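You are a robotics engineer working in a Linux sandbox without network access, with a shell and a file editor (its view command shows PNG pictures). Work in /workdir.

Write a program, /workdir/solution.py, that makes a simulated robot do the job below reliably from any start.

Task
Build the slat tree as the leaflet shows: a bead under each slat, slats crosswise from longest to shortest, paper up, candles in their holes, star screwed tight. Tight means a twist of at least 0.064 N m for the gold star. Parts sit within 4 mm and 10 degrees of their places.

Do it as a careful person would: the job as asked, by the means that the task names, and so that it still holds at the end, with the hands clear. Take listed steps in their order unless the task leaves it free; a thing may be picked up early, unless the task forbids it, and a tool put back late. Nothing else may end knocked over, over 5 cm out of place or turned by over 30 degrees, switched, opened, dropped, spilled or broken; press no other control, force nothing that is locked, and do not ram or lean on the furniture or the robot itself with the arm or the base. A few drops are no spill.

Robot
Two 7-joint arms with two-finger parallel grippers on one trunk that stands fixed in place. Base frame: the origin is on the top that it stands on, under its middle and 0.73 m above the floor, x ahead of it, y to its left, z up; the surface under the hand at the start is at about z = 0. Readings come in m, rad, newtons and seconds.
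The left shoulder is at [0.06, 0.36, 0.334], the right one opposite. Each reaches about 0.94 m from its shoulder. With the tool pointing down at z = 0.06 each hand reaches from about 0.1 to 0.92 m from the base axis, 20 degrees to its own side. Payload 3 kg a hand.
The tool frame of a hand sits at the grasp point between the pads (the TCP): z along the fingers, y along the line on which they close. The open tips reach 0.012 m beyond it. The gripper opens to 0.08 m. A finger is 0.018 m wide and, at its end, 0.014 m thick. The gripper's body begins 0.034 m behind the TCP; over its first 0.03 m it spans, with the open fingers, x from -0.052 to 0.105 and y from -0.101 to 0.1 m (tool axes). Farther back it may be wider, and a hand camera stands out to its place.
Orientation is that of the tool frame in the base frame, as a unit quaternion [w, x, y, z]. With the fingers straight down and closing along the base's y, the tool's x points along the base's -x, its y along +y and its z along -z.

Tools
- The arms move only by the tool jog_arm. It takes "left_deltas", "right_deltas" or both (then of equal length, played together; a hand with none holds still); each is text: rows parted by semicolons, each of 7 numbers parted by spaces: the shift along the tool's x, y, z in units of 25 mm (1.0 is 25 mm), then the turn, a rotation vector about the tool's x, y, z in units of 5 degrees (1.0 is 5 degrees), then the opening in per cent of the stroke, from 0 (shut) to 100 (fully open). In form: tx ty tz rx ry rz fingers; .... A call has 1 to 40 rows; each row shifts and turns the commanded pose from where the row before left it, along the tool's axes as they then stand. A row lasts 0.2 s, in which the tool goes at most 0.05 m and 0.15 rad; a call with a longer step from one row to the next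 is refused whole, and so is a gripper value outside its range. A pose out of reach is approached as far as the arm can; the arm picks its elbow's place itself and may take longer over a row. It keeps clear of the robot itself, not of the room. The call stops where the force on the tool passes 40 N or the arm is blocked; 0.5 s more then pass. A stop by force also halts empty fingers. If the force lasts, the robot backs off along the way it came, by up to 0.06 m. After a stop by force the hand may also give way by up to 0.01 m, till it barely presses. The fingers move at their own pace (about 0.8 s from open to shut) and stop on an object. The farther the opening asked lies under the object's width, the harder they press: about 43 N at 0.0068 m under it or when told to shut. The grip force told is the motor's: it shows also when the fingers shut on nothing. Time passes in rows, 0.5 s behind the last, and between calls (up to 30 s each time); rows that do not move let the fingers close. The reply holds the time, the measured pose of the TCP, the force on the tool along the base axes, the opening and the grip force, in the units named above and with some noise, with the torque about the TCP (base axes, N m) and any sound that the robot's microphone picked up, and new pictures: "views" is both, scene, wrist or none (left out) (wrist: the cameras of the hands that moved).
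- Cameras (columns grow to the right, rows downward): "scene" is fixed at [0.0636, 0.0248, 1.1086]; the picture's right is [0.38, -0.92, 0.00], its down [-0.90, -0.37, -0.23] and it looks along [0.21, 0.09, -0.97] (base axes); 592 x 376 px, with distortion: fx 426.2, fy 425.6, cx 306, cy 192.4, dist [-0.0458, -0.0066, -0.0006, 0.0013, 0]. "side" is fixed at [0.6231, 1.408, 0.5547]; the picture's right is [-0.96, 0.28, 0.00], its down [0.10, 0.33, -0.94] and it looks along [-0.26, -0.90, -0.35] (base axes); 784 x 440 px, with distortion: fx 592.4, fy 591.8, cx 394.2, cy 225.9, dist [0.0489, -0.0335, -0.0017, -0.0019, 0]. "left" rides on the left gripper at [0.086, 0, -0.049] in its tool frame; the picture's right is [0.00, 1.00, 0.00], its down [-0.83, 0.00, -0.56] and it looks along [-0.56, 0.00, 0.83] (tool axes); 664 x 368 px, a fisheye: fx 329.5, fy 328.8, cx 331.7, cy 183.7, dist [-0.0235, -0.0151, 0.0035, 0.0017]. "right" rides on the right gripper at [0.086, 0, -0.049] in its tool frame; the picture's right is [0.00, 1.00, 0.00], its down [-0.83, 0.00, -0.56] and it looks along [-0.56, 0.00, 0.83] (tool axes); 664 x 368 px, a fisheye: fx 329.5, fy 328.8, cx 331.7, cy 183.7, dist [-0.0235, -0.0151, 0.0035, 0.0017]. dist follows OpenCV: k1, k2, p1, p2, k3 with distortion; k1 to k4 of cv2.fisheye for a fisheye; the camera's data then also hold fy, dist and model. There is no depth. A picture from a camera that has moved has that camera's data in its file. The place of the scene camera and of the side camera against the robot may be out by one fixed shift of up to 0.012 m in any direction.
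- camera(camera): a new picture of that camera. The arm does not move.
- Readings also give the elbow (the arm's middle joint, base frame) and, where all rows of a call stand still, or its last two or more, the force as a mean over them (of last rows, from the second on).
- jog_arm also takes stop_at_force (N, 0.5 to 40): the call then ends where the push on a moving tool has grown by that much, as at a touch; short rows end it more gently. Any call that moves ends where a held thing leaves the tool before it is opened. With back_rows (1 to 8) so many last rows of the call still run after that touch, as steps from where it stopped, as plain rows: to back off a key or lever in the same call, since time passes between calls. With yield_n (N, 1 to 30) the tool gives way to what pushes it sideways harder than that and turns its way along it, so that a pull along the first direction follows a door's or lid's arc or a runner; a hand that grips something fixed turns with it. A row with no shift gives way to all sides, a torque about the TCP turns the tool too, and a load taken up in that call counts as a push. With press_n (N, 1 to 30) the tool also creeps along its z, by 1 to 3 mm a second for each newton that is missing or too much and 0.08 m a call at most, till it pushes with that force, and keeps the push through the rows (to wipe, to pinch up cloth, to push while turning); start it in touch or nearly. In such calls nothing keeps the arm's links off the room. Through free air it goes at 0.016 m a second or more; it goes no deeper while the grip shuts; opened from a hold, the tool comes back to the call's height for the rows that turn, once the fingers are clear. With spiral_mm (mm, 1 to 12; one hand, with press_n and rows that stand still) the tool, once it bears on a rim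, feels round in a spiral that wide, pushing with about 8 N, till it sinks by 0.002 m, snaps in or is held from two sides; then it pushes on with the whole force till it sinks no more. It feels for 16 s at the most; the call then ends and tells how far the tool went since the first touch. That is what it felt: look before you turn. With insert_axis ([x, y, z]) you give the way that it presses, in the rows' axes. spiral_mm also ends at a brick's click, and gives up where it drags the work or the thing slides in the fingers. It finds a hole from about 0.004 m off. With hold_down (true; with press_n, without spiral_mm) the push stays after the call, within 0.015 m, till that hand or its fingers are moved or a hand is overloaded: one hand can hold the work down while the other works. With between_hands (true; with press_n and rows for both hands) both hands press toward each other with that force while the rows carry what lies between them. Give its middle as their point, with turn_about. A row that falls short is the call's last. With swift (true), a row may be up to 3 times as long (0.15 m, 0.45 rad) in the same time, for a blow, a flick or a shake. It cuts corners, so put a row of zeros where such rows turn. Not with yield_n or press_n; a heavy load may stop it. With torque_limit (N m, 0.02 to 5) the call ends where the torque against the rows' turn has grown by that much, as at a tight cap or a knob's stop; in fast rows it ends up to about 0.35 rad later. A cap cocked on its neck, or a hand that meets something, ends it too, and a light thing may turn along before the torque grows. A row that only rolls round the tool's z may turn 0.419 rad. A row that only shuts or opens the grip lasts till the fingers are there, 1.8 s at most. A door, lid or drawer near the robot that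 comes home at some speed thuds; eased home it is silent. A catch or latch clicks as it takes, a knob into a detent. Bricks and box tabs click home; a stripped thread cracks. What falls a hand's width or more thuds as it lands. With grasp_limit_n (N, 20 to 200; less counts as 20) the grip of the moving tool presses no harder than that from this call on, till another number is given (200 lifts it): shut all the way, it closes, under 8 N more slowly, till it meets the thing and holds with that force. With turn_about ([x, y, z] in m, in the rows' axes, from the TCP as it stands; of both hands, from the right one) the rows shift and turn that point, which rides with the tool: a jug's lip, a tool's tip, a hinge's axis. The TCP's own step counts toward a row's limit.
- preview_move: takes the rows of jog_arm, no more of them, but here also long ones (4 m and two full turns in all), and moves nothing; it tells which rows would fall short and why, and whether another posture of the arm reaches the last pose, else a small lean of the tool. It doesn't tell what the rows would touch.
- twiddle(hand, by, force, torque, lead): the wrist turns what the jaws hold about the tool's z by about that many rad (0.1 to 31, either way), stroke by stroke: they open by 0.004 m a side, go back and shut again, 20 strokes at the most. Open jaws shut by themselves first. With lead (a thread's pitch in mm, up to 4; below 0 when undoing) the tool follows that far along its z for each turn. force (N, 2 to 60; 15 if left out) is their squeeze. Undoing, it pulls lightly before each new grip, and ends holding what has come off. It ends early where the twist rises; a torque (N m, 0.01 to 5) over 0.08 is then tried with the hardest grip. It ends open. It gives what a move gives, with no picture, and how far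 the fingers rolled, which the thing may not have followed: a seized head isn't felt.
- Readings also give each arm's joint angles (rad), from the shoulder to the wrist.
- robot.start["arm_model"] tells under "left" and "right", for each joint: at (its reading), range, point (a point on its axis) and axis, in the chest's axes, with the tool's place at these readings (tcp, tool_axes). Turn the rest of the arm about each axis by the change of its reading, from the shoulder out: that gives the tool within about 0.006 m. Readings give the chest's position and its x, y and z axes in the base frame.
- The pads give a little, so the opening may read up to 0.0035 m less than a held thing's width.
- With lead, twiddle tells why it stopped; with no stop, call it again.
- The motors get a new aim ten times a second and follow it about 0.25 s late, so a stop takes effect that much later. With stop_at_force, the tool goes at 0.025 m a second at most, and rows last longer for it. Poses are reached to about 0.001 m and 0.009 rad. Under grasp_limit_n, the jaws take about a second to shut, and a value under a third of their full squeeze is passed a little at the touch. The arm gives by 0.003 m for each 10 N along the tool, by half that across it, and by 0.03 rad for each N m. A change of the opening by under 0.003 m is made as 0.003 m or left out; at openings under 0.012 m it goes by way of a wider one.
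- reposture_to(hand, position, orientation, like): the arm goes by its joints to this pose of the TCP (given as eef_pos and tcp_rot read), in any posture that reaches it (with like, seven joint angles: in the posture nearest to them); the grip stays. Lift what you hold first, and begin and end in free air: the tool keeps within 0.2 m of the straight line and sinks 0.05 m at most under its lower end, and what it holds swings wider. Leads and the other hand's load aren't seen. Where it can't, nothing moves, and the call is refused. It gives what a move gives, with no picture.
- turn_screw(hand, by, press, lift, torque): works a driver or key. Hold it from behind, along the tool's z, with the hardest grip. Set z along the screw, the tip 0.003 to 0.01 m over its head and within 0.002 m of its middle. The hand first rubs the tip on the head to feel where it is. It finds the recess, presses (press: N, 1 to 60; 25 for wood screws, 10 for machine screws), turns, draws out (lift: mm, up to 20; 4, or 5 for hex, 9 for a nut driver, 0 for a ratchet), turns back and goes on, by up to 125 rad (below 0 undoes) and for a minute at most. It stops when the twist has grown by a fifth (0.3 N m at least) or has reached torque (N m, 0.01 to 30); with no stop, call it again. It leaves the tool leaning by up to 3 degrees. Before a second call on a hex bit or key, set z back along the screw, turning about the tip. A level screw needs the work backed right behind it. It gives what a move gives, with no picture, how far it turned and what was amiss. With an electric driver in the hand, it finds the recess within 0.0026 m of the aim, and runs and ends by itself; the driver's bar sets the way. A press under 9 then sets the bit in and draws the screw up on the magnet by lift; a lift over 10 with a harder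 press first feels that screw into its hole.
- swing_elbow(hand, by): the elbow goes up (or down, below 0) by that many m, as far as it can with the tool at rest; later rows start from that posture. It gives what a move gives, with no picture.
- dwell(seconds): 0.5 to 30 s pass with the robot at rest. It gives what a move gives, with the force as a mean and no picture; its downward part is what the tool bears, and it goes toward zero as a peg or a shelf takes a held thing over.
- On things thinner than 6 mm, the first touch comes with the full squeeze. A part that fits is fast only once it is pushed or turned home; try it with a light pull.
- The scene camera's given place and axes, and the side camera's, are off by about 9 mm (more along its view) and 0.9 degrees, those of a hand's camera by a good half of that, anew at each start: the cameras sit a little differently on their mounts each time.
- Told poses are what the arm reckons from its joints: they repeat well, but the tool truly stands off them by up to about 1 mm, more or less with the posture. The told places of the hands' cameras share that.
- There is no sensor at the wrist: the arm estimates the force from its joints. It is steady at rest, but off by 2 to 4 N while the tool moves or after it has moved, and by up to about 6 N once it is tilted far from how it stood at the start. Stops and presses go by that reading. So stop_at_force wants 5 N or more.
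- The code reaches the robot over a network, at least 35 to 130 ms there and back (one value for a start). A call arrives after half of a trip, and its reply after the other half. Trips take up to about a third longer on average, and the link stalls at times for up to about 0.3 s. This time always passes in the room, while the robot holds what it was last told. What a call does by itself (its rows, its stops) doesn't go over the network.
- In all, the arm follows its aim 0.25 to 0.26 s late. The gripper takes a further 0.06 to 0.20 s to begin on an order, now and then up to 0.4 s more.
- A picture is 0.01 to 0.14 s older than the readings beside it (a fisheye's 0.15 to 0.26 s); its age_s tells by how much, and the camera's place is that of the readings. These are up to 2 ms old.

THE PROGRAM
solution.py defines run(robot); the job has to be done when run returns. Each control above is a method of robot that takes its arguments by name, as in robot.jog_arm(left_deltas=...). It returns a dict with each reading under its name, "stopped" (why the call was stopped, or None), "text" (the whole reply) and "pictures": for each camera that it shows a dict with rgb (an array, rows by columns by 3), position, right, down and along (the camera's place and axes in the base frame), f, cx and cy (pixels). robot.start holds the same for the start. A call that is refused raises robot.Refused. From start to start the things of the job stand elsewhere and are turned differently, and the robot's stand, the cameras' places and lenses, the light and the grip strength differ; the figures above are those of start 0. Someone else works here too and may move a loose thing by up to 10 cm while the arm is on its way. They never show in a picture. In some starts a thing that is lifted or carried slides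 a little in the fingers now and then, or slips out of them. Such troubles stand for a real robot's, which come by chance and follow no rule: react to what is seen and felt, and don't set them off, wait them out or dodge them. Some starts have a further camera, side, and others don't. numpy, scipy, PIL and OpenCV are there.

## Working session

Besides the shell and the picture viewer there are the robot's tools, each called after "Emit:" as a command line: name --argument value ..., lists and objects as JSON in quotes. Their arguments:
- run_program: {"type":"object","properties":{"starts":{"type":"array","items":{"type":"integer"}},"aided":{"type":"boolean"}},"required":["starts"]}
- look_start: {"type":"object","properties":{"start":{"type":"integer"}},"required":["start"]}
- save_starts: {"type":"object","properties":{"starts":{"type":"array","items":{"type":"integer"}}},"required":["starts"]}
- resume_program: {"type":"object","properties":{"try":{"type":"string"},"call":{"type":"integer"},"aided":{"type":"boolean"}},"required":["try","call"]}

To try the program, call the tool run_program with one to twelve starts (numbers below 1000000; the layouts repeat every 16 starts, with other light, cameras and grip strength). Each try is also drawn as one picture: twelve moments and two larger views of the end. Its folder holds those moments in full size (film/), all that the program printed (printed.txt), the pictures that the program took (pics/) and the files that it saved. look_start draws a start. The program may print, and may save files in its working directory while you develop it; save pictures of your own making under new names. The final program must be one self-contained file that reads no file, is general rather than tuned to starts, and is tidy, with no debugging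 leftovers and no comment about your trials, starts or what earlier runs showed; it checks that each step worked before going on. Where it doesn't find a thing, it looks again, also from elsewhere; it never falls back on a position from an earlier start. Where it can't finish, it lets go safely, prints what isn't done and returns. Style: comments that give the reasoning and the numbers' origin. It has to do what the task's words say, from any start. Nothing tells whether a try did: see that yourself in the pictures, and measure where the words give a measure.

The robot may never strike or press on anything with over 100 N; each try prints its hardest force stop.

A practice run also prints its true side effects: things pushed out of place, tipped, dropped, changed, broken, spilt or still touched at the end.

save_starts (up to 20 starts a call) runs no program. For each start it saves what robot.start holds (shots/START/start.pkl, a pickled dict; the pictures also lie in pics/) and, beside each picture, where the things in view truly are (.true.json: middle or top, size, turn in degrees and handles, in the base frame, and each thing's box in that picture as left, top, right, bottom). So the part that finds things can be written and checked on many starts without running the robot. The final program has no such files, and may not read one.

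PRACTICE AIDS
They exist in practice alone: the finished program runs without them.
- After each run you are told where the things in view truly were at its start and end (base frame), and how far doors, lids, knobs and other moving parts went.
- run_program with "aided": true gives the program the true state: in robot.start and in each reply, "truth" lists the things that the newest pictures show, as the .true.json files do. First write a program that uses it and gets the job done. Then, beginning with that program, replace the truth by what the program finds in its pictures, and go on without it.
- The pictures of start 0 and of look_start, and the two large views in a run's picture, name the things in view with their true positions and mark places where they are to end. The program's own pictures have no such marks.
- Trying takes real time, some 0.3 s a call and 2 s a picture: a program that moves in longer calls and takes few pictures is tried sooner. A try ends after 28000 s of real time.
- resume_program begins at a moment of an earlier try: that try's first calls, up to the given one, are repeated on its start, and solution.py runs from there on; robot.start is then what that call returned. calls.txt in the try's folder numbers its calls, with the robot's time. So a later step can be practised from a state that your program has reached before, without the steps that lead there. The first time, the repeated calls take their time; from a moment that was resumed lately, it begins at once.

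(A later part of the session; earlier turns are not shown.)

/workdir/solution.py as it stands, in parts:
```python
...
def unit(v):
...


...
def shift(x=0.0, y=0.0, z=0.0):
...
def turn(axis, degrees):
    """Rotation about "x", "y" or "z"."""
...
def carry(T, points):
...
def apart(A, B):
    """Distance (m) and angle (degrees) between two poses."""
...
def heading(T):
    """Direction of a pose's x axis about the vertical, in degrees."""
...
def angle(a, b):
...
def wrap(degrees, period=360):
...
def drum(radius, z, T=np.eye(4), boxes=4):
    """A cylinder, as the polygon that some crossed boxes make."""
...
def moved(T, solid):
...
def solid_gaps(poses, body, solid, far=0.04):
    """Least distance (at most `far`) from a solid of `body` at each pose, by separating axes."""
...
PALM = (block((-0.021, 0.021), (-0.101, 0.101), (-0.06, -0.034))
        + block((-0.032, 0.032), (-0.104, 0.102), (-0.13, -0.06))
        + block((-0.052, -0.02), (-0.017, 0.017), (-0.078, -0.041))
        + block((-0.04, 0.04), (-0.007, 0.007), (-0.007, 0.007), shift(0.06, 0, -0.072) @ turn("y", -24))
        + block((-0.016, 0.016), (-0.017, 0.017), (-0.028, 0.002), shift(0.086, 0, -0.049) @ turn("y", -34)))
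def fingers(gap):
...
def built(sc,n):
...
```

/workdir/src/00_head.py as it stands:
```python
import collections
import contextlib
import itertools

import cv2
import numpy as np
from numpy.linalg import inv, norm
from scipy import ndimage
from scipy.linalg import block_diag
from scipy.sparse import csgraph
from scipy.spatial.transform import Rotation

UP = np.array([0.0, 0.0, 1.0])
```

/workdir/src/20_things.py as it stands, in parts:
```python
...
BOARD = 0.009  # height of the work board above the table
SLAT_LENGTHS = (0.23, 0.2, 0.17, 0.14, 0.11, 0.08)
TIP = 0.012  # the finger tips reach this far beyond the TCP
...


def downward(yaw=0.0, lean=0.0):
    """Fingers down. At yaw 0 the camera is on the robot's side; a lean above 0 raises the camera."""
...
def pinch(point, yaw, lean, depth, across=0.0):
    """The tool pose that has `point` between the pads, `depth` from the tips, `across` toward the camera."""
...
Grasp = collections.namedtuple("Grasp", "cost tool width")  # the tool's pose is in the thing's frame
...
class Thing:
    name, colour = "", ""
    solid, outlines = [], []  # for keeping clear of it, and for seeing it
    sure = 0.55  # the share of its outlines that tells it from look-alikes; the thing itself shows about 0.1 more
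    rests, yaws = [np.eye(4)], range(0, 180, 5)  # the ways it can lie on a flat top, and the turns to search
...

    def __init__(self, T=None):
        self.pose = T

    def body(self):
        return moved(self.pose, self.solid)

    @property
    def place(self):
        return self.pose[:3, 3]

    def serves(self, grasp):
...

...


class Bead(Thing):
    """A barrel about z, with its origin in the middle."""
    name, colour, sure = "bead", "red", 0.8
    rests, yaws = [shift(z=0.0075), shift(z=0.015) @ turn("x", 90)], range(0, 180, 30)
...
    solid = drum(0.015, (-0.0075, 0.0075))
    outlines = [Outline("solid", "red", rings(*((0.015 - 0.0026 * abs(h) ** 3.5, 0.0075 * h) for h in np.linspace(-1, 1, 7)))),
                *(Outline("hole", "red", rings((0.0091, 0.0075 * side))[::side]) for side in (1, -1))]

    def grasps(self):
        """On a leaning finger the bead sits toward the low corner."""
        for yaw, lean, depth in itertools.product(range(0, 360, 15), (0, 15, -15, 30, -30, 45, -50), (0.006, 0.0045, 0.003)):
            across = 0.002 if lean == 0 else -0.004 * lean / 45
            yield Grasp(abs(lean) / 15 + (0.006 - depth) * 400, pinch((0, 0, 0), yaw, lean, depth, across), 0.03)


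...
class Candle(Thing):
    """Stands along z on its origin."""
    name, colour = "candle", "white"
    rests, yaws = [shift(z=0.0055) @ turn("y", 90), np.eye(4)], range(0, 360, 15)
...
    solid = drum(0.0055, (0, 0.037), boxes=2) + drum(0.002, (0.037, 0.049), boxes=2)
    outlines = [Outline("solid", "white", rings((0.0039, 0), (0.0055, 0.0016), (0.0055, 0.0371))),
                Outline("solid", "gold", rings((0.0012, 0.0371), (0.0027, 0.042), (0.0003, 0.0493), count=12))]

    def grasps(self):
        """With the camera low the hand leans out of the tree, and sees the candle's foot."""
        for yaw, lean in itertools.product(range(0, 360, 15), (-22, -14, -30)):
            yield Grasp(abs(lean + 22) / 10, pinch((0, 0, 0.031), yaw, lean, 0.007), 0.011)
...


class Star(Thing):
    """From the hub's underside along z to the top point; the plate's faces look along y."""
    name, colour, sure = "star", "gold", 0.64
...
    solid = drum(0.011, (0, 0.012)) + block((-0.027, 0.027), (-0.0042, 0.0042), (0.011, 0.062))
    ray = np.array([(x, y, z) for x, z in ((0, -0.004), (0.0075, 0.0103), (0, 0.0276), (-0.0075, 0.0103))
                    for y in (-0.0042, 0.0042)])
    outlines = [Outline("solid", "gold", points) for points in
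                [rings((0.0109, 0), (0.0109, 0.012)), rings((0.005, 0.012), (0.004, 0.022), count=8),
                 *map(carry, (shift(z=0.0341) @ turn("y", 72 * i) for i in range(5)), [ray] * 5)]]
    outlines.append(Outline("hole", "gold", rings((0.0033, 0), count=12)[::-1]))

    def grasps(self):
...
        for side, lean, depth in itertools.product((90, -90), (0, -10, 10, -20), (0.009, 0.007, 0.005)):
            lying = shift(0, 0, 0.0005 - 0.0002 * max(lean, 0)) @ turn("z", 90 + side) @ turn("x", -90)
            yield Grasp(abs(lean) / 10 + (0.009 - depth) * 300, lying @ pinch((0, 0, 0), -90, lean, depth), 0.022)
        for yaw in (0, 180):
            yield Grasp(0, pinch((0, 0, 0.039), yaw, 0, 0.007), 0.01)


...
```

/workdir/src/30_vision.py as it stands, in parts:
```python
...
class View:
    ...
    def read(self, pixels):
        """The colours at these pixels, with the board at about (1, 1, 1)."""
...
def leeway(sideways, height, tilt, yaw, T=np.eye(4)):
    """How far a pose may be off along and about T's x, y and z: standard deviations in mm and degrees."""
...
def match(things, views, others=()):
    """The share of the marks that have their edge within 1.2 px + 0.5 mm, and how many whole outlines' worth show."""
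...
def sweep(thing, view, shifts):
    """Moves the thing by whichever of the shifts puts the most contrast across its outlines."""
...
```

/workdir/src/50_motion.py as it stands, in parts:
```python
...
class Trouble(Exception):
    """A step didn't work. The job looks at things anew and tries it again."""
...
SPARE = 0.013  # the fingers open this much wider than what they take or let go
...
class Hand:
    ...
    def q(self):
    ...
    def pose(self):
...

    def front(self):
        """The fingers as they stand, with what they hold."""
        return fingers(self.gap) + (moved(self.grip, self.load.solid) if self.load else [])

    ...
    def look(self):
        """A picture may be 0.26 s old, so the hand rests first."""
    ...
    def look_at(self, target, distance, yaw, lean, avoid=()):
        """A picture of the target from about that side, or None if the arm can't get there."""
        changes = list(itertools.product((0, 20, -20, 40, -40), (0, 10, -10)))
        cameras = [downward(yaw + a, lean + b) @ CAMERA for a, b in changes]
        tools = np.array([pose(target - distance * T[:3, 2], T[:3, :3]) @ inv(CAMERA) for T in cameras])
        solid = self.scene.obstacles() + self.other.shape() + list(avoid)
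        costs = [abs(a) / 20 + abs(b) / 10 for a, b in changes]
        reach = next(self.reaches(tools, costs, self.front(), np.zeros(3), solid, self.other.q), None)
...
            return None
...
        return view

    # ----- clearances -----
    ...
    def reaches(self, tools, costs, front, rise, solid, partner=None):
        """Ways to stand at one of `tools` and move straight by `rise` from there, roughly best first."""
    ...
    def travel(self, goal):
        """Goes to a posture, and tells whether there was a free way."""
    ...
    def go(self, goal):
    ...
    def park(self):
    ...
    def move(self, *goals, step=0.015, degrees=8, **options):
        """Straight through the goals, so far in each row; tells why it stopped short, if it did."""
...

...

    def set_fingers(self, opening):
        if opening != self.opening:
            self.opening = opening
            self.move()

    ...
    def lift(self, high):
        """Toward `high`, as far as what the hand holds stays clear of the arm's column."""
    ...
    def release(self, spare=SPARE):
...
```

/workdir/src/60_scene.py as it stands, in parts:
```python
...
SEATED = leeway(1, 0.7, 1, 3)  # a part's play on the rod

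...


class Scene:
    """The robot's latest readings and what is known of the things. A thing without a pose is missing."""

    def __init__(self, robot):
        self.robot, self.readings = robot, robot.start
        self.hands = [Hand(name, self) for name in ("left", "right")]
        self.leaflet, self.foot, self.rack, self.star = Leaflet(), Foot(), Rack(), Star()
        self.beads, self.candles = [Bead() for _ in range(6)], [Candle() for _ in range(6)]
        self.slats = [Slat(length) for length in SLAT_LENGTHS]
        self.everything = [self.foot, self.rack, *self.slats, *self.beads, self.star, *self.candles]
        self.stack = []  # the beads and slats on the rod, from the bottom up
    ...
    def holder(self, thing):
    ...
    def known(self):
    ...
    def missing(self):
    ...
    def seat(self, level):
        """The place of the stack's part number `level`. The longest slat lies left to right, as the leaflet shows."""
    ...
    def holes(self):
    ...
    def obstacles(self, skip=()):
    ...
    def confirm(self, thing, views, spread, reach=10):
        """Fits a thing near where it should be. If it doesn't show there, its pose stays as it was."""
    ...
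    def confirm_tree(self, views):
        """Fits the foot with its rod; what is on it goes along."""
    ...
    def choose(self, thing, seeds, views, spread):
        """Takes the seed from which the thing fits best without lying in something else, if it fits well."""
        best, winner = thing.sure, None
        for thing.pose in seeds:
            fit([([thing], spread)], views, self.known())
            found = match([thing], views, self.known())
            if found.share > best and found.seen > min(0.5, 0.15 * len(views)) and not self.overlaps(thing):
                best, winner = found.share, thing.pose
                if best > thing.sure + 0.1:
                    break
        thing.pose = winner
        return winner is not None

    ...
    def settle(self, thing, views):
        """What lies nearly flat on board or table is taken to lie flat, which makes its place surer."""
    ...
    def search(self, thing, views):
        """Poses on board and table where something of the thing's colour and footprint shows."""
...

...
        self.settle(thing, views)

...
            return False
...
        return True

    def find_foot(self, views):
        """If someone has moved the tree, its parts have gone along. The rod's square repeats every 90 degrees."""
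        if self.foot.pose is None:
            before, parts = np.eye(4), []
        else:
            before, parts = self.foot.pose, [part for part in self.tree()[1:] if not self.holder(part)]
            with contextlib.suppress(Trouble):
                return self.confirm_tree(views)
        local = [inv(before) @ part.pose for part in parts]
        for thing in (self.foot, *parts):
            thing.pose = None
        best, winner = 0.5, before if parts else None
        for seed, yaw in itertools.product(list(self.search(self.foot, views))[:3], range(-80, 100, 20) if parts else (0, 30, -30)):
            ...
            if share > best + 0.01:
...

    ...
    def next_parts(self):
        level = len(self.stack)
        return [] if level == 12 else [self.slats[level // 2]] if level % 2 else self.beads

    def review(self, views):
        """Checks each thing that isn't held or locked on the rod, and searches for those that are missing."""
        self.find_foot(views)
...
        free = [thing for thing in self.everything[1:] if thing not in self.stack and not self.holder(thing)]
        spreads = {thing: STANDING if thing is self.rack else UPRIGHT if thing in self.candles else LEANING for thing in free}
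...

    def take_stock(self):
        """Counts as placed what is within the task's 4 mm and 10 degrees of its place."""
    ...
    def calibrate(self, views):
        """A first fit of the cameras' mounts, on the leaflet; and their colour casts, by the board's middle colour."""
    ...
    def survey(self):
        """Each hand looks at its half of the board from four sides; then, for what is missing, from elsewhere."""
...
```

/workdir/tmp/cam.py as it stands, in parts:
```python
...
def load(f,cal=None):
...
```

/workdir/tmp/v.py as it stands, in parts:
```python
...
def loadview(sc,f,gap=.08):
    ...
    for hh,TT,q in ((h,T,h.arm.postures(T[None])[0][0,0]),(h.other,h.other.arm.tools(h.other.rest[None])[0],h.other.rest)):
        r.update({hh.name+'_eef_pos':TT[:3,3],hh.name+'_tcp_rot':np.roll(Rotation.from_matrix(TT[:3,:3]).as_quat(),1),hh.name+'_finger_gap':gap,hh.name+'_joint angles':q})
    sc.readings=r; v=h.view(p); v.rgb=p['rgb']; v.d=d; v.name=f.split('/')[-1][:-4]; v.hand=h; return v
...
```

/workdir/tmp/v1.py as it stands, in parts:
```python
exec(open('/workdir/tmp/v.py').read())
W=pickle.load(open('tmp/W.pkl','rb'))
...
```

```bash
cd /workdir && cat tmp/t0.py; ls runs | tail -5; ls runs/026 | head -30
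```

```text
import pickle,time
np.set_printoptions(precision=4,suppress=True,linewidth=200)
def log(*a): print(*a,file=open('log.txt','a'))
def start0(sc):
    sc.leaflet=Leaflet(shift(.533,.227,BOARD))
    foot=Foot(shift(.3598,.2297,BOARD)); rack=Rack(shift(.404,-.035,BOARD)@turn('z',90))
    beads=[Bead(shift(x,y,z)@turn('y',-t)) for x,y,z,t in [(.389,.136,.0165,0),(.317,.059,.0165,0),(.48,.111,.0165,0),(.175,.149,.0128,29),(.173,.044,.0122,25),(.25,-.069,.0165,0)]]
    slats=[Slat(shift(x,y,z)@turn('z',a)@turn('x',-t),l) for l,(x,y,z,a,t) in zip(SLAT_LENGTHS,[(.374,.5,.015,-90,0),(.173,.491,.013,82,13),(.439,.49,.015,-90,0),(.322,.551,.015,-97,0),(.265,-.199,.015,127,0),(.53,.531,.015,132,0)])]
    candles=[Candle(shift(.404,.07-.042*i,.0095)) for i in range(6)]
    a=unit([-.35,-.93,-.11]); n=np.array([.05,-.13,.99]); n=unit(n-a*(a@n))
    star=Star(pose(np.array([.5006,-.1549,.0177])-.034*a,np.c_[np.cross(n,a),n,a]))
    sc.things=[foot,rack,*beads,*slats,*candles,star]
    return foot,rack,beads,slats,candles,star
def plan(sc,thing,seats,rise,skip,hands=None):
    costs,G=zip(*thing.grasps()); G=np.array(G); best=None
    tools=thing.pose@G; y=tools[:,:3,1]; up=unit(UP-y*y[:,2:])
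    for hand in hands or sc.hands:
        t=time.time()
        for n,pick in enumerate(hand.reaches(tools,costs,fingers(thing.opening),.06*up,sc.obstacles([thing]))):
            put=next(hand.reaches(seats@G[pick.index],np.zeros(len(seats)),fingers(thing.opening),rise*UP,sc.obstacles([thing,*skip])),None) if seats is not None else pick
            if put:
                log(thing.name,hand.name,'n',n,'pick %.2f (%.2f) put %.2f'%(pick.cost,costs[pick.index],put.cost),'yaw',round(heading(pick.tool@turn('z',180))),round(heading(put.tool@turn('z',180))),'lean %.0f'%angle(-pick.tool[:3,2],UP),pick.posture,'%.1fs'%(time.time()-t))
                if best is None or pick.cost+put.cost<best[0]: best=(pick.cost+put.cost,hand,pick,put)
                break
            if n>60: break
    return best[1:]
N=[0]
def snap(sc,cam,name,wait=True):
    if wait: sc.call('dwell',seconds=0.5)
    r=sc.robot.camera(camera=cam); r['things']=[(t.name,t.pose) for t in sc.things]
    pickle.dump(r,open('%s.pkl'%name,'wb')); cv2.imwrite('%s.png'%name,r['pictures'][cam]['rgb'][:,:,::-1])
def st(h,what,goal=None):
    r=h.scene.readings
    log('  ',h.name[0],what,'t=%.1f'%r['clock'],'at',h.pose[:3,3]*1000,'' if goal is None else 'err %s %.2f'%(np.round((h.pose[:3,3]-goal[:3,3])*1000,1),apart(h.pose,goal)[1]),'F',r[h.name+'_force'],'T',r[h.name+'_wrist_torque'],'gap',h.gap,(r['stopped'] or '')[:70],r.get('heard',''))
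def pick(sc,hand,thing,p,name):
    hand.other.park(); hand.set_fingers(thing.opening); hand.travel(p.posture); st(hand,'hover',p.high); snap(sc,hand.name,name+'_a')
    hand.move(p.tool,stop_at_force=10); st(hand,'down',p.tool)
    ok=hand.take(thing,thing.width); st(hand,'take %s'%ok)
    hand.lift(p.high); st(hand,'lift',p.high); snap(sc,hand.name,name+'_b')
def resumed(robot):
    if 'arm_model' not in robot.start:
        robot.start['arm_model']=pickle.load(open('/workdir/shots/0/start.pkl','rb'))['arm_model']
    sc=Scene(robot)
    for h in sc.hands: h.opening=0 if robot.start[h.name+'_gripper_force']>5 else h.gap
    return sc
def built(sc,n):
    foot,rack,beads,slats,candles,star=w=start0(sc)
    foot.pose=shift(.3592,.2297,BOARD)
    for k in range(6):
        if 2*k<n: beads[k].pose=foot.pose@shift(0,0,.0435+.027*k)
        if 2*k+1<n: slats[k].pose=foot.pose@shift(0,0,.057+.027*k)@turn('z',90*(k+1))
    return w
def meeting(sc,A,star):
    B=A.other
    tools=np.array([shift(x,y,z)@downward(B.side*90+d,-e) for x in (.36,.43,.3) for y in (0,.1,-.1) for z in (.38,) for d in (0,25,-25) for e in (45,30,60)])
    costs=[abs(angle(-T[:3,2],UP)-45)/30+abs(T[1,3])*3 for T in tools]
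    G=np.array([pinch((0,0,.039),yaw,0,.007) for yaw in (0,180)])
    best=None
    for n,a in enumerate(A.reaches(tools,costs,A.front(),np.zeros(3),sc.obstacles())):
        S=a.tool@A.grip
        b=next(B.reaches(S@G,[0,0],fingers(.024),.07*S[:3,2],sc.obstacles(),partner=a.posture),None)
        if b and (best is None or a.cost+b.cost<best[0]): best=(a.cost+b.cost,a,b)
        if n>40 and best: break
    log('meeting',best[0],best[1].tool[:3,3],best[1].posture,best[2].posture,best[2].index)
    return best[1],best[2],G[best[2].index]
026_start17
026_start34
026_start51
026_start68
026_start85ls: cannot access 'runs/026': No such file or directory
```

```bash
cd /workdir && python - <<'EOF'
import re
def sub(f,a,b,n=1):
    s=open(f).read(); assert s.count(a)>=1,(f,a); open(f,'w').write(s.replace(a,b) if n==0 else s.replace(a,b,n))
sub('src/00_head.py','import copy\n','')
T='src/20_things.py'
sub(T,'''    rests, yaws = [np.eye(4)], range(0, 180, 5)  # the ways it can lie on a flat top, and the turns to search
''','''    rests, yaws = [np.eye(4)], range(0, 180, 5)  # the ways it can lie on a flat top, and the turns to search
    twins = np.array([np.eye(4), turn("z", 180)])  # the turns that leave it as it was
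''')
sub(T,'''        """Whether it can be put in its place from this grasp."""
        return True
''','''        """Whether it can be put in its place from this grasp, with that place in the camera's view."""
        return angle(grasp[:3, 2], -UP) < 42

    def nearest(self, seat):
        """The seat, turned as the thing now is."""
        return min(seat @ self.twins, key=lambda twin: apart(twin, self.pose)[1])
''')
sub(T,'''    solid = drum(0.015, (-0.0075, 0.0075))
''','''    twins = ROUND
    solid = drum(0.015, (-0.0075, 0.0075))
''')
sub(T,'''TIP = 0.012  # the finger tips reach this far beyond the TCP
''','''TIP = 0.012  # the finger tips reach this far beyond the TCP
ROUND = np.array([turn("z", yaw) for yaw in range(0, 360, 15)])
''')
sub(T,'''    solid = drum(0.0055, (0, 0.037), boxes=2)''','''    twins = ROUND
    solid = drum(0.0055, (0, 0.037), boxes=2)''')
sub(T,'''            yield Grasp(abs(lean + 22) / 10, pinch((0, 0, 0.031), yaw, lean, 0.007), 0.011)
''','''            yield Grasp(abs(lean + 22) / 10, pinch((0, 0, 0.031), yaw, lean, 0.007), 0.011)
        for twin in self.twins:  # for one that lies: by its lower end, which leaves room for the other hand
            yield Grasp(3, twin @ shift(z=0.007) @ turn("x", -90) @ pinch((0, 0, 0), -90, 0, 0.004), 0.011)
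''')
sub(T,'''    rests, yaws = [shift(z=0.012) @ turn("x", 97)], range(0, 360, 8)''','''    rests, yaws = [shift(z=0.012) @ turn("x", 97), np.eye(4)], range(0, 360, 8)''')
sub(T,'''
    def serves(self, grasp):
        """Only from the top, by the plate's faces, can the wrist screw it on."""
        return angle(grasp[:3, 2], -UP) < 20
''','')
sub(T,'''        """Lying, it can only be taken by the hub, with the plate sticking out away from the camera."""''',
'''        """Lying, it can only be taken by the hub; only from the top, by the plate's faces, can the wrist screw it on."""''')
S='src/60_scene.py'
sub(S,'found.seen > 0.5 and not self.overlaps','found.seen > min(0.5, 0.15 * len(views)) and not self.overlaps')
sub(S,'''    def find_foot(self, views):''','''    def find_again(self, thing, views):
        """A loose thing, near where it lay or else anywhere in these pictures."""
        if not self.choose(thing, itertools.chain([thing.pose], self.search(thing, views)), views, leeway(20, 2, 6, 30)):
            raise Trouble(f"the {thing.name} isn't where it was")
        self.settle(thing, views)

    def find_held(self, hand, views):
        """How a thing sits in the fingers now: it may have slid along the pads, or swung between them."""
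        thing, tool = hand.load, hand.pose
        slips = [np.eye(4), *(turn("y", swing) for swing in (12, -12, 25, -25)),
                 *(shift(x / 1000, 0, z / 1000) for x in (0, 8, -8, 16, -16) for z in (0, 6))]
        if not self.choose(thing, (tool @ slip @ hand.grip for slip in slips), views, pinched(tool)):
            thing.pose = tool @ hand.grip
            return False
        hand.grip = inv(tool) @ thing.pose
        return True

    def find_foot(self, views):''')
sub(S,'''

class Scene:''','''

def pinched(tool):
    """The play of a thing between the pads."""
    return leeway((4, 0.5), 3, (3, 10), 2, tool)


class Scene:''')
sub(S,'''        self.find_foot(views)
        free''','''        self.find_foot(views)
        for slat in self.stack[1::2]:
            self.confirm(slat, views, SEATED)
        free''')
sub(S,'''        return [] if level == 12 else''','''        return [] if level == 12 else''')
M='src/50_motion.py'
sub(M,'''        if reach and self.travel(reach.posture):
            return self.look()
        return None
''','''        if not reach or not self.travel(reach.posture):
            return None
        view = self.look()
        view.blockers += moved(self.pose, self.front())
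        return view
''')
sub(M,'''    def front(self):''','''    @property
    def roll(self):
        """Degrees that the wrist stands from the middle of its range, counted the way that tightens a screw."""
        sense = np.sign(self.arm.axes[6] @ self.arm.tool[:3, 2])
        return sense * np.degrees(self.q[6] - (self.arm.low[6] + self.arm.high[6]) / 2)

    def front(self):''')
sub(M,'''    def set_fingers(self, opening):''','''    def spin(self, by, axis, rate=8, **options):
        """Rolls by so many degrees, `rate` in a row, about the upright line through the point `axis`."""
        pivot, tool = pose(axis), self.pose
        turns = np.linspace(0, by, int(abs(by) / rate) + 2)[1:]
        return self.move(*(pivot @ turn("z", -a) @ inv(pivot) @ tool for a in turns), degrees=rate + 0.1, **options)

    def set_fingers(self, opening):''')
EOF
cat > src/70_fetch.py <<'EOF'


# ---------------------------------------------------------------------------------------------
# Getting a thing into the hand that can put it in its place
# ---------------------------------------------------------------------------------------------

Errand = collections.namedtuple("Errand", "seat rise")  # where a thing is let go, and from how far above it comes
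Way = collections.namedtuple("Way", "cost hand grasp pick")


class Fetcher:
    def __init__(self, scene):
        self.scene = scene

    def picks(self, hand, thing, grasps, solid):
        """Ways to take a thing where it lies: from above, or else along the fingers, from under something."""
        for width, group in itertools.groupby(grasps, key=lambda grasp: grasp.width):
            group, tried = list(group), set()
            tools, costs = thing.pose @ np.array([grasp.tool for grasp in group]), np.array([grasp.cost for grasp in group])
            closing = tools[:, :3, 1]
            rises = 0.06 * np.r_[unit(UP - closing * closing[:, 2:]), -tools[:, :3, 2]]
            for pick in hand.reaches(np.r_[tools, tools], np.r_[costs, costs + 4], fingers(width + SPARE), rises, solid):
                if pick.index not in tried:
                    tried.add(pick.index)
                    yield Way(pick.cost, hand, group[pick.index % len(group)], pick)

    def put(self, hand, thing, grasp, errand):
        tools = errand.seat @ thing.twins @ grasp.tool
        return next(hand.reaches(tools, np.zeros(len(tools)), fingers(grasp.width + SPARE), errand.rise * UP,
                                 self.scene.obstacles([thing])), None)

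    def best_way(self, thing, errand=None, solid=None):
        """The best way to take the thing that also serves for the errand; failing that, the best to take it at all."""
        solid = self.scene.obstacles([thing]) if solid is None else solid
        grasps, ways = list(thing.grasps()), []
        for hand in self.scene.hands if errand else ():
            for way in itertools.islice(self.picks(hand, thing, [g for g in grasps if thing.serves(g.tool)], solid), 20):
                put = self.put(hand, thing, way.grasp, errand)
                if put:
                    ways.append(way._replace(cost=way.cost + put.cost))
                    break
        ways = ways or [way for hand in self.scene.hands for way in itertools.islice(self.picks(hand, thing, grasps, solid), 1)]
        return min(ways, key=lambda way: way.cost, default=None)

    def close_in(self, hand, thing, grasp, pick):
        """From above the grasp down to it, and shut. A stop within 3 mm of it is the board under the tips."""
        tool = thing.pose @ grasp.tool
        high = pose(pick.high[:3, 3] - pick.tool[:3, 3]) @ tool
        hand.move(high)
        hand.move(tool, stop_at_force=10)
        if apart(hand.pose, tool)[0] > 0.003 or not hand.take(thing, grasp.width):
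            hand.move(high)
            raise Trouble(f"the fingers missed the {thing.name}")
        return high

    def pick_up(self, thing, errand=None):
        """Plans anew if the close look shows the thing elsewhere than planned for."""
        for _ in range(4):
            way = self.best_way(thing, errand)
            if way is None:
                self.unblock(thing)
                continue
            hand, planned = way.hand, thing.pose
            hand.other.park()
            hand.set_fingers(way.grasp.width + SPARE)
            hand.go(way.pick.posture)
            self.scene.find_again(thing, [hand.look()])
            thing.pose = min(thing.pose @ thing.twins, key=lambda twin: apart(twin, planned)[1])
            distance, degrees = apart(planned, thing.pose)
            if distance < 0.004 and degrees < 8:
                hand.lift(self.close_in(hand, thing, way.grasp, way.pick))
                return hand
        raise Trouble(f"the {thing.name} can't be taken")

    def unblock(self, thing):
        """Lays aside a neighbour that keeps the fingers from the thing."""
        scene = self.scene
        neighbours = scene.spare([*scene.beads, *scene.slats, scene.star, *scene.candles])
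        for other in sorted(neighbours, key=lambda other: solid_gaps(thing.pose[None], thing.solid, other.body(), far=0.1)[0])[:4]:
            if other is not thing and self.best_way(thing, solid=scene.obstacles([thing, other])) and self.best_way(other):
                return self.lay_aside(self.pick_up(other))
        raise Trouble(f"the {thing.name} is out of both hands' reach")

    def spot(self, hand, rests):
        """A way to lay what the hand holds on a free patch of the board, where the whole tree leaves room for a hand."""
        scene, thing, grasp = self.scene, hand.load, inv(hand.grip)
        places = carry(scene.leaflet.pose, list(itertools.product(np.arange(-0.3, -0.04, 0.04), np.arange(-0.38, 0.4, 0.04), [0])))
        lying = [min(rest @ thing.twins, key=lambda T: (T @ grasp)[2, 2]) for rest in rests]
        seats = np.array([pose(place + height * UP) @ turn("z", yaw) @ T
                          for place in places for height in (0.001, 0.004) for yaw in range(0, 360, 45) for T in lying])
        outline = np.concatenate([outline.points for outline in thing.outlines])
        ends = np.array([carry(inv(scene.leaflet.pose) @ seat, outline) for seat in seats])
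        solid = scene.obstacles() + drum(0.17, (0, 0.2), scene.foot.pose) + hand.arm.stand + hand.other.arm.stand
        seats = seats[(ends[..., 0].min(axis=1) > -0.34) & (np.abs(ends[..., 1]).max(axis=1) < 0.43)
                      & (solid_gaps(seats, thing.solid, solid) > 0.03)]
        costs = 3 * np.abs(seats[:, 1, 3]) + 300 * seats[:, 2, 3] + 3 * (1 + (seats @ grasp)[:, 2, 2])
        return next(hand.reaches(seats @ grasp, costs, fingers(hand.width + SPARE), 0.05 * UP, scene.obstacles()), None)

    def lay_aside(self, hand, spot=None):
        spot = spot or self.spot(hand, hand.load.rests)
        if spot is None:
            raise Trouble(f"there is no room to lay the {hand.load.name} down")
        hand.other.park()
        hand.go(spot.posture)
        hand.move(spot.tool, stop_at_force=6)
        hand.release()
        hand.move(spot.high)

    def meeting(self, giver):
        """Postures in which the giver offers the thing, high over the board, and the other hand can take it."""
        scene, thing, taker = self.scene, giver.load, giver.other
        offers = list(itertools.product((0.36, 0.43, 0.3), (0, 0.1, -0.1), (0, 25, -25), (45, 30, 60, 90)))
        tools = np.array([shift(x, y, 0.38) @ downward(90 * taker.side + yaw, -lean) for x, y, yaw, lean in offers])
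        costs = [abs(lean - 45) / 30 + 3 * abs(y) for _, y, _, lean in offers]
        grasps = [grasp for grasp in thing.grasps() if thing.serves(grasp.tool)]
        best, tried = None, set()
        for offer in giver.reaches(tools, costs, giver.front(), np.zeros(3), scene.obstacles()):
            if offer.index in tried or best and offer.cost > best[0] - 2:
                continue
            tried.add(offer.index)
            takes = offer.tool @ giver.grip @ np.array([grasp.tool for grasp in grasps])
            solid = scene.obstacles() + moved(offer.tool, PALM + fingers(giver.width + SPARE))
            take = next(taker.reaches(takes, [grasp.cost for grasp in grasps], fingers(grasps[0].width + SPARE),
                                      -0.07 * takes[:, :3, 2], solid, offer.posture), None)
            if take and (best is None or offer.cost + take.cost < best[0]):
                best = (offer.cost + take.cost, offer, take, grasps[take.index])
        if best is None:
            raise Trouble(f"the hands can't pass the {thing.name} between them")
        return best[1:]

    def hand_over(self, giver):
        scene, thing, taker = self.scene, giver.load, giver.other
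        offer, take, grasp = self.meeting(giver)
        taker.park()
        giver.go(offer.posture)
        taker.set_fingers(grasp.width + SPARE)
        taker.go(take.posture)
        if not scene.find_held(giver, [giver.look(), taker.look()]):
            self.lay_aside(giver)
            raise Trouble(f"the {thing.name} has shifted in the fingers")
        scene.confirm(thing, [taker.look()], leeway(1.5, 1.5, 0.5, 0.5), reach=5)  # the two arms differ by 1 to 2 mm
        self.close_in(taker, thing, grasp, take)
        giver.release()
        giver.move(giver.pose @ shift(z=-0.08))
        giver.park()
        return taker

    def fetch(self, things, errand):
        """Brings one of the things over the errand's seat; returns the hand that holds it."""
        scene = self.scene
        spare = scene.spare(things)
        if not spare:
            raise Trouble(f"no {things[0].name} is to be seen")
        thing = spare[0]
        for hand in scene.hands:
            if hand.load and hand.load is not thing:
                self.lay_aside(hand)
        for _ in range(3):
            hand = scene.holder(thing) or self.pick_up(thing, errand)
            grasp = Grasp(0, inv(hand.grip), hand.width)
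            put = thing.serves(grasp.tool) and self.put(hand, thing, grasp, errand)
            if put:
                hand.other.park()
                hand.go(put.posture)
                return hand
            spot = self.spot(hand, [rest for rest in thing.rests if rest[2, 2] > 0.9])
            if spot:
                self.lay_aside(hand, spot)
            else:
                self.hand_over(hand)
        raise Trouble(f"the {thing.name} can't be brought to its place")
EOF
cat > src/80_job.py <<'EOF'


# ---------------------------------------------------------------------------------------------
# The job
# ---------------------------------------------------------------------------------------------

class Job(Fetcher):
    def __init__(self, scene):
        super().__init__(scene)
        self.tight = False

    def undone(self):
        scene = self.scene
        return [text for text, left in ((f"{12 - len(scene.stack)} beads and slats aren't on the rod", len(scene.stack) < 12),
                                        (f"{6 - len(scene.lit)} candles aren't in their holes", len(scene.lit) < 6),
                                        ("the star isn't screwed tight", not self.tight)) if left]

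    def step(self):
        """The next thing in the leaflet's order."""
        if len(self.scene.stack) < 12:
            self.make_room()
            self.thread()
        elif len(self.scene.lit) < 6:
            self.add_candle()
        else:
            self.add_star()

    def check_grip(self, hand, views):
        if not self.scene.find_held(hand, views):
            name = hand.load.name
            self.lay_aside(hand)
            raise Trouble(f"the {name} has shifted in the fingers")

    # ----- beads and slats -----

    def make_room(self):
        """Before a slat goes on: lays aside what the slats would bar the hands from, by the time its turn comes."""
        scene, level = self.scene, len(self.scene.stack)
        if level % 2 == 0 or any(hand.load for hand in scene.hands):
            return
        turns = [*enumerate(scene.spare(scene.beads), level // 2 + 1), *enumerate(scene.slats), (6, scene.star)]
        for count, thing in turns:
            if thing in scene.spare([thing]) and count > level // 2 and norm(thing.place - scene.foot.place) < 0.25:
                slats = [box for i, slat in enumerate(scene.slats[:count]) for box in moved(scene.seat(2 * i + 1), slat.solid)]
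                candles = [box for i, slat in enumerate(scene.slats) for x in slat.sockets if thing is scene.star
                           for box in moved(scene.seat(2 * i + 1) @ shift(x), Candle.solid)]
                tree = [(frame, half + 0.006) for frame, half in slats + candles]
                lifted = np.array([shift(z=z) @ thing.pose for z in np.arange(0, 0.08, 0.01)])
                if solid_gaps(lifted, thing.solid, tree).min() < 0 or not self.best_way(thing, solid=scene.obstacles([thing]) + tree):
                    self.lay_aside(self.pick_up(thing))

    def thread(self):
        """The rod's top meets the palm, so a part is let go some 3 cm down the rod, and slides the rest."""
        scene, level = self.scene, len(self.scene.stack)
        above = shift(z=max(BOARD + 0.18 - scene.seat(level)[2, 3], 0.003))
        hand = self.fetch(scene.next_parts(), Errand(above @ scene.seat(level), 0.05))
        part, aside = hand.load, shift(y=0.045)  # a held slat would hide the rod
        hand.move(hand.pose @ aside)
        view = hand.look()
        self.check_grip(hand, [view])
        scene.confirm_tree([view])
        goal = above @ part.nearest(scene.seat(level)) @ inv(hand.grip)
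        high = shift(z=0.05) @ goal
        hand.move(high)
        hand.move(goal, stop_at_force=6)
        if hand.pose[2, 3] - goal[2, 3] > 0.008:
            hand.move(high)
            raise Trouble(f"the {part.name} met the rod's end")
        hand.release()
        hand.move(high, high @ aside)
        part.pose = part.nearest(scene.seat(level))
        view = hand.look()
        scene.confirm_tree([view])
        part.pose = part.nearest(scene.seat(level))
        if scene.confirm(part, [view], SEATED):
            scene.take_stock()
        if len(scene.stack) == level:
            part.pose = None
            raise Trouble(f"the {part.name} didn't slide down to its place")

    # ----- candles -----

    def watch(self, hand, target):
        """A picture from the other hand, across this hand's line of sight, where a single camera can't judge depth."""
        watcher, sight = hand.other, heading(hand.pose)
        around = drum(0.115, (-0.02, 0.2), pose(hand.pose[:3, 3]))
        for yaw in sorted((sight + 90, sight - 90), key=lambda yaw: abs(wrap(yaw + 90 * watcher.side))):
            view = watcher.look_at(target, 0.22, yaw, -30, around)
            if view:
                view.camera = Camera(view.camera.correction.copy(), view.camera.tint)
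                return [view]
        return []

    def add_candle(self):
        """A hole takes the candle from 1.4 mm off. A miss isn't felt, it only tips the slat; the picture shows it."""
        scene = self.scene
        slat, x = next(hole for hole in scene.holes() if hole not in scene.lit)
        with_slat = [slat, *(candle for hole, candle in scene.lit.items() if hole[0] is slat)]
        hand = self.fetch(scene.candles, Errand(slat.pose @ shift(x, 0, 0.001), 0.025))
        candle, start = hand.load, hand.pose

        def aim(height):
            return candle.nearest(pose(carry(slat.pose, (x, 0, height)), scene.foot.pose[:3, :3])) @ inv(hand.grip)

        def measure(spread):
            view = hand.look()
            self.check_grip(hand, [view])
            fit([(with_slat, spread)], [view], scene.known(), reach=16)
            if match([slat], [view], scene.known()).share < 0.55:
                raise Trouble(f"the {slat.name} isn't where it was")

        for offset in (0, 0.0012, -0.0012, 0.0024, -0.0024):
            measure(leeway(1.5, 1, 0.5, 3))
            hand.move(aim(0.012))
            measure(leeway(1, 0.5, 0.3, 1))
            along = pose(offset * unit(hand.pose[:3, 0] * [1, 1, 0]))
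            hand.move(along @ aim(0.009), along @ aim(0.001), step=0.004, stop_at_force=6)
            level = [thing.pose for thing in with_slat]
            fit([(with_slat, leeway(1, 1, (1, 3), 1, slat.pose))], [hand.look()], scene.known(), reach=16)
            if (inv(slat.pose) @ candle.pose)[2, 3] < 0.0035:
                break
            hand.move(shift(z=0.02) @ hand.pose)
            for thing, T in zip(with_slat, level):
                thing.pose = T
        else:
            raise Trouble("the candle doesn't go into its hole")
        hand.release()
        hand.move(shift(z=start[2, 3] - hand.pose[2, 3]) @ hand.pose)
        view = hand.look()
        fit([(with_slat, leeway(1, 1, (1, 3), 1, slat.pose))], [view], scene.known())
        candle.pose = candle.nearest(slat.pose @ shift(x))
        if scene.confirm(candle, [view], leeway(0.7, 2, 3, 1)):
            scene.take_stock()
        if (slat, x) not in scene.lit:
            candle.pose = None
            raise Trouble("the candle doesn't stand in its hole")

    # ----- the star -----

    def add_star(self):
        raise Trouble("star")


def run(robot):
    scene = Scene(robot)
    job, troubles, unsure = Job(scene), 0, True
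    while job.undone() and troubles < 6:
        try:
            if unsure:
                scene.survey()
                unsure = False
            else:
                job.step()
                troubles = 0
        except (Trouble, robot.Refused) as trouble:
            print(f"Looking again: {trouble}")
            troubles, unsure = troubles + 1, True
    for hand in scene.hands:
        with contextlib.suppress(Trouble, robot.Refused):
            if hand.load:
                job.lay_aside(hand)
            hand.park()
    print("Not done: " + "; ".join(job.undone()) if job.undone() else "The tree is built.")
EOF
cat runs/026_start0/calls.txt | head; ls runs/026_start0; python - <<'EOF'
import json,glob
f=glob.glob('/workdir/shots/0/pics/*.true.json')[0]; print(json.dumps(json.load(open(f)))[:900])
EOF
```

```text
1 2.6 s jog_arm
2 5.1 s jog_arm
3 6.3 s jog_arm
4 7.6 s jog_arm
5 8.7 s dwell
6 8.8 s camera
7 8.9 s camera
8 9.0 s camera
9 10.9 s reposture_to
10 13.2 s reposture_to
L0.pkl
L0.png
L1.pkl
L1.png
L2.pkl
L2.png
L3.pkl
L3.png
L4.pkl
L4.png
R0.pkl
R0.png
R1.pkl
R1.png
R2.pkl
R2.png
R3.pkl
R3.png
R4.pkl
R4.png
S0.pkl
S0.png
calls.txt
film
film.png
log.txt
pics
printed.txt
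solution.py
{"time_s": 0.0, "things": [{"name": "red spacer bead", "centre": [0.317, 0.059, 0.017], "size": [0.03, 0.03, 0.015], "yaw": -56.0, "tilt": 0, "foot_top_z": [0.009, 0.024], "box": [354, 236, 366, 245]}, {"name": "longest tree slat", "centre": [0.374, 0.5, 0.015], "size": [0.23, 0.03, 0.012], "yaw": -90.0, "tilt": 0, "foot_top_z": [0.009, 0.021], "box": [362, 298, 414, 369]}, {"name": "red spacer bead", "centre": [0.173, 0.044, 0.012], "size": [0.03, 0.03, 0.015], "yaw": 54.0, "tilt": 25, "foot_top_z": [-0.004, 0.028], "box": [407, 229, 419, 239]}, {"name": "extra long tree slat", "centre": [0.173, 0.491, 0.013], "size": [0.2, 0.03, 0.012], "yaw": 82.0, "tilt": 13, "foot_top_z": [0.0, 0.025], "box": [465, 288, 512, 343]}, {"name": "red spacer bead", "centre": [0.389, 0.136, 0.017], "size": [0.03, 0.03, 0.015], "yaw": 84.0, "tilt": 0, "foot_top_z": [0.009, 0.024], "box": [331, 249, 341, 258
```

```bash
cd /workdir && df -h /workdir | tail -1 && cat > tmp/dev.py <<'EOF'


# ===== dev wrapper =====
import pickle, time, traceback, os
np.set_printoptions(precision=1, suppress=True, linewidth=220)
D = dict(n=0, pend=[], t0=time.time(), truth=None, ck={})
def log(*a): print(*a, file=open('log.txt', 'a'))
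def dump_state(sc, job=None):
    E = [sc.leaflet] + sc.everything; ix = lambda t: next(i for i, e in enumerate(E) if e is t)
    return dict(poses=[None if t.pose is None else t.pose.copy() for t in E], stack=[ix(t) for t in sc.stack], lit=[(ix(s), x, ix(c)) for (s, x), c in sc.lit.items()],
                cal=sc.calibrated, readings={k: v for k, v in sc.readings.items() if k not in ('pictures', 'text')},
                hands=[(h.opening, ix(h.load) if h.load else None, h.grip, h.width, h.camera.correction.copy(), h.camera.tint.copy()) for h in sc.hands],
                job={k: v for k, v in vars(job).items() if k != 'scene'} if job else {})
def load_state(sc, st):
    E = [sc.leaflet] + sc.everything
    for t, p in zip(E, st['poses']): t.pose = None if p is None else p.copy()
    sc.stack = [E[i] for i in st['stack']]; sc.lit = {(E[s], x): E[c] for s, x, c in st['lit']}; sc.calibrated = st['cal']; sc.readings = st['readings']
    for h, (o, l, g, w, c, t) in zip(sc.hands, st['hands']):
        h.opening, h.load, h.grip, h.width = o, None if l is None else E[l], g, w; h.camera.correction[:] = c; h.camera.tint[:] = t
def flush():
    for rec, view in D['pend']:
        rec.update(after=dump_state(D['sc']), correction=view.camera.correction.copy(), blockers=view.blockers)
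        pickle.dump(rec, open('v%04d.pkl' % rec['n'], 'wb'))
    D['pend'] = []
class Proxy:
    def __init__(s, r): s.r = r; s.start = r.start; s.Refused = r.Refused
    def __getattr__(s, m):
        def f(**k):
            flush(); D['n'] += 1
            try: r = getattr(s.r, m)(**k)
            except s.r.Refused as e: log('   #%d %s REFUSED %s' % (D['n'], m, str(e)[:150])); raise
            if m == 'camera': D['truth'] = r.get('truth'); log('   #%d camera %s' % (D['n'], k['camera']))
            elif m != 'dwell':
                h = k.get('hand') or ('left' if 'left_deltas' in k else 'right')
                log('   #%d %s %s t=%.0f' % (D['n'], m[:4], h[0], r['clock']), np.array(r[h + '_eef_pos']) * 1000, 'F', np.array(r[h + '_force']), 'Tz %.2f' % r[h + '_wrist_torque'][2], 'gap %.1f' % (r[h + '_finger_gap'] * 1000),
                    *['%s=%s' % (a[:5], b) for a, b in k.items() if a in ('stop_at_force', 'press_n', 'torque_limit')], ('STOP ' + r['stopped'][:110]) if r['stopped'] else '', r.get('heard') or '')
            return r
        return f
def err(t):
    if not D['truth'] or t.pose is None: return ''
    key = t.name.split()[-1]; c = carry(t.pose, (0, 0, .0245 if key == 'candle' else 0))
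    L = [x for x in D['truth'] if key in x['name'] and (key != 'slat' or abs(x['size'][0] - t.length) < .005)]
    if not L: return ''
    x = min(L, key=lambda x: norm(c - x['centre']))
    return 'ERR %s tilt %.0f/%s' % ((c - x['centre']) * 1000, angle(t.pose[:3, 2], UP), x['tilt']) + (' yaw %.1f' % wrap(heading(t.pose) - x['yaw'], 180) if key == 'slat' else '')
def wrapm(cls, name, after=None, before=None):
    g = getattr(cls, name)
    def f(s, *a, **k):
        if before: before(s, *a, **k)
        t = time.time(); r = g(s, *a, **k)
        if after: after(s, r, time.time() - t, *a, **k)
        return r
    setattr(cls, name, f)
_match = match
def match(*a, **k):
    r = _match(*a, **k); D['m'] = D.get('m', []) + [r]; return r
def shares(): m, D['m'] = D.get('m', []), []; return ' '.join('%.2f/%.2f' % x for x in m[:8]) + ('..%d' % len(m) if len(m) > 8 else '')
def told(s, r, dt, thing, *a, **k): log('     fit', thing.name, r, shares(), '' if thing.pose is None else '%s h%.1f' % (thing.place * 1000, heading(thing.pose)), err(thing))
wrapm(Scene, 'choose', told, lambda *a, **k: shares()); wrapm(Scene, 'confirm', told, lambda *a, **k: shares())
def viewed(h, view, dt, p):
    q = {k: v for k, v in p.items() if k != 'rgb'}
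    D['pend'].append((dict(n=D['n'], hand=h.name, pic=q, png=cv2.imencode('.png', p['rgb'][:, :, ::-1])[1], before=dump_state(h.scene), truth=D['truth']), view))
wrapm(Hand, 'view', viewed)
wrapm(Fetcher, 'best_way', lambda s, r, dt, thing, *a, **k: log('     way', thing.name, '%.1fs' % dt, r and '%s cost %.1f grasp %.1f lean %.0f yaw %.0f' % (r.hand.name, r.cost, r.grasp.cost, angle(-r.pick.tool[:3, 2], UP), heading(r.pick.tool @ turn('z', 180)))))
for _n in ('lay_aside', 'hand_over', 'unblock'): wrapm(Fetcher, _n, before=lambda s, *a, _n=_n, **k: log('  ==', _n))
wrapm(Scene, 'survey', lambda s, r, dt: log('  surveyed %.0fs missing' % dt, [t.name for t in s.missing()], len(s.stack), len(s.lit)))
def stepped(job):
    D['ck'][D['n']] = dump_state(job.scene, job); pickle.dump(D['ck'], open('ck.pkl', 'wb'))
    log('STEP', len(job.scene.stack), len(job.scene.lit), 'call', D['n'], 't=%.0f' % job.scene.readings['clock'], 'real %.0f cpu %.0f' % (time.time() - D['t0'], time.process_time()))
    if len(job.scene.stack) + len(job.scene.lit) >= STOP: raise SystemExit
wrapm(Job, 'step', before=stepped)
_ti = Trouble.__init__
Trouble.__init__ = lambda s, m: (log('  TROUBLE', m), _ti(s, m))[1]
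_si = Scene.__init__
def _sinit(s, robot):
    _si(s, robot); D['sc'] = s
    if RESUME:
        st = pickle.load(open('/workdir/runs/%s/ck.pkl' % RESUME[0], 'rb'))[RESUME[1]]; load_state(s, st); D['n'] = RESUME[1]
        def skip(*a): del s.survey
        s.survey = skip
Scene.__init__ = _sinit
_run = run
def run(robot):
    if 'arm_model' not in robot.start: robot.start.update({k: v for k, v in pickle.load(open('/workdir/shots/0/start.pkl', 'rb')).items() if k != 'pictures'})
    try: _run(Proxy(robot))
    except SystemExit: pass
    except Exception: log(traceback.format_exc()); print('CRASH', traceback.format_exc()[-600:])
    flush(); log('END real %.0f cpu %.0f calls %d' % (time.time() - D['t0'], time.process_time(), D['n']))
EOF
cat > build.sh <<'EOF'
#!/bin/bash
# build.sh            -> final ; build.sh dev [STOP] [run call]
cd /workdir; cat src/*.py > solution.py
if [ "$1" = dev ]; then cat tmp/dev.py >> solution.py; echo "STOP = ${2:-99}" >> solution.py
 if [ -n "$3" ]; then echo "RESUME = ('$(basename runs/$3_*)', $4)" >> solution.py; else echo "RESUME = None" >> solution.py; fi; fi
python -c "import ast;ast.parse(open('solution.py').read())"
EOF
chmod +x build.sh; cat > tmp/p1.py <<'EOF'
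# offline planning test on surveyed layouts
exec(open('/workdir/tmp/v.py').read())
import os
for s in [int(a) for a in sys.argv[1:]]:
    sc,V=survey(s); f='tmp/S%d.pkl'%s; E=[sc.leaflet]+sc.everything
    if not os.path.exists(f):
        views=list(V.values()); shifts = np.array(list(itertools.product(np.arange(-0.12, 0.14, 0.008), np.arange(-0.3, 0.3, 0.008), [0])))
        sc.leaflet.pose = shift(0.5, views[0].pose[1, 3], BOARD); sweep(sc.leaflet, views[0], shifts); fit([([sc.leaflet], STANDING)], views[:1])
        sc.calibrate(views); sc.review(views); pickle.dump([t.pose for t in E],open(f,'wb'))
    for t,p in zip(E,pickle.load(open(f,'rb'))): t.pose=p
    job=Job(sc); out=[]
    def show(thing,errand):
        t=time.time(); w=job.best_way(thing,errand); ok=w and errand and job.put(w.hand,thing,w.grasp,errand)
        out.append('%s:%s%s(%.0fs)'%(thing.name[:3],w and '%s%.1f/%.1f'%(w.hand.name[0],w.cost,w.grasp.cost),'' if ok else '!',time.time()-t)); return w
    for level in range(12):
        part=sc.spare(sc.next_parts())[0]; above=shift(z=max(BOARD + 0.18 - sc.seat(level)[2, 3], 0.003))
        show(part,Errand(above@sc.seat(level),.05)); part.pose=sc.seat(level); sc.stack.append(part)
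    for slat,x in sc.holes():
        c=sc.spare(sc.candles)[0]; show(c,Errand(slat.pose@shift(x,0,.001),.025)); c.pose=slat.pose@shift(x); sc.lit[slat,x]=c
    w=show(sc.star,None)
    print(s,*out)
    if w:
        h=w.hand; h.load,h.grip,h.width=sc.star,inv(w.grasp.tool),.022; sc.readings[h.name+'_finger_gap']=.021; t=time.time(); o,tk,g=job.meeting(h); print('  meet %.1f %.1f'%(o.cost,tk.cost),o.tool[:3,3],'%.0fs'%(time.time()-t))
        t=time.time(); sp=job.spot(h,sc.star.rests); print('  spot',sp and sp.tool[:3,3],'%.0fs'%(time.time()-t))
EOF
time python tmp/p1.py 0
```

```text
/dev/vda        252G  2.2G   79G   3% /
0 bea:r3.9/0.0(1s) 230:l5.0/0.0(2s) bea:r4.5/0.0(1s) 200:l7.1/3.2(1s) bea:r3.4/0.0(1s) 170:l3.7/0.0(1s) bea:r5.0/3.3(1s) 140:l4.1/0.0(1s) bea:l6.3/2.0(1s) 110:l3.8/0.0(1s) bea:r3.4/0.0(2s) 80 :l3.9/0.0(1s) can:r4.4/0.0(1s) can:r5.8/0.8(1s) can:r4.3/0.0(1s) can:r4.9/0.0(2s) can:r5.1/0.8(2s) can:r4.0/0.0(1s) sta:l1.7/0.6!(0s)
  meet 1.1 2.3 [0.43 0.   0.38] 1s
  spot [ 0.31 -0.03  0.03] 1s
real	0m59.399s
user	0m57.335s
sys	0m2.008s
```

```bash
cd /workdir && ./build.sh dev 18 && (python tmp/p1.py 17 34 51 68 85 102 119 > tmp/p1.out 2>&1 &) ; echo ok
```

```text
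ok
```

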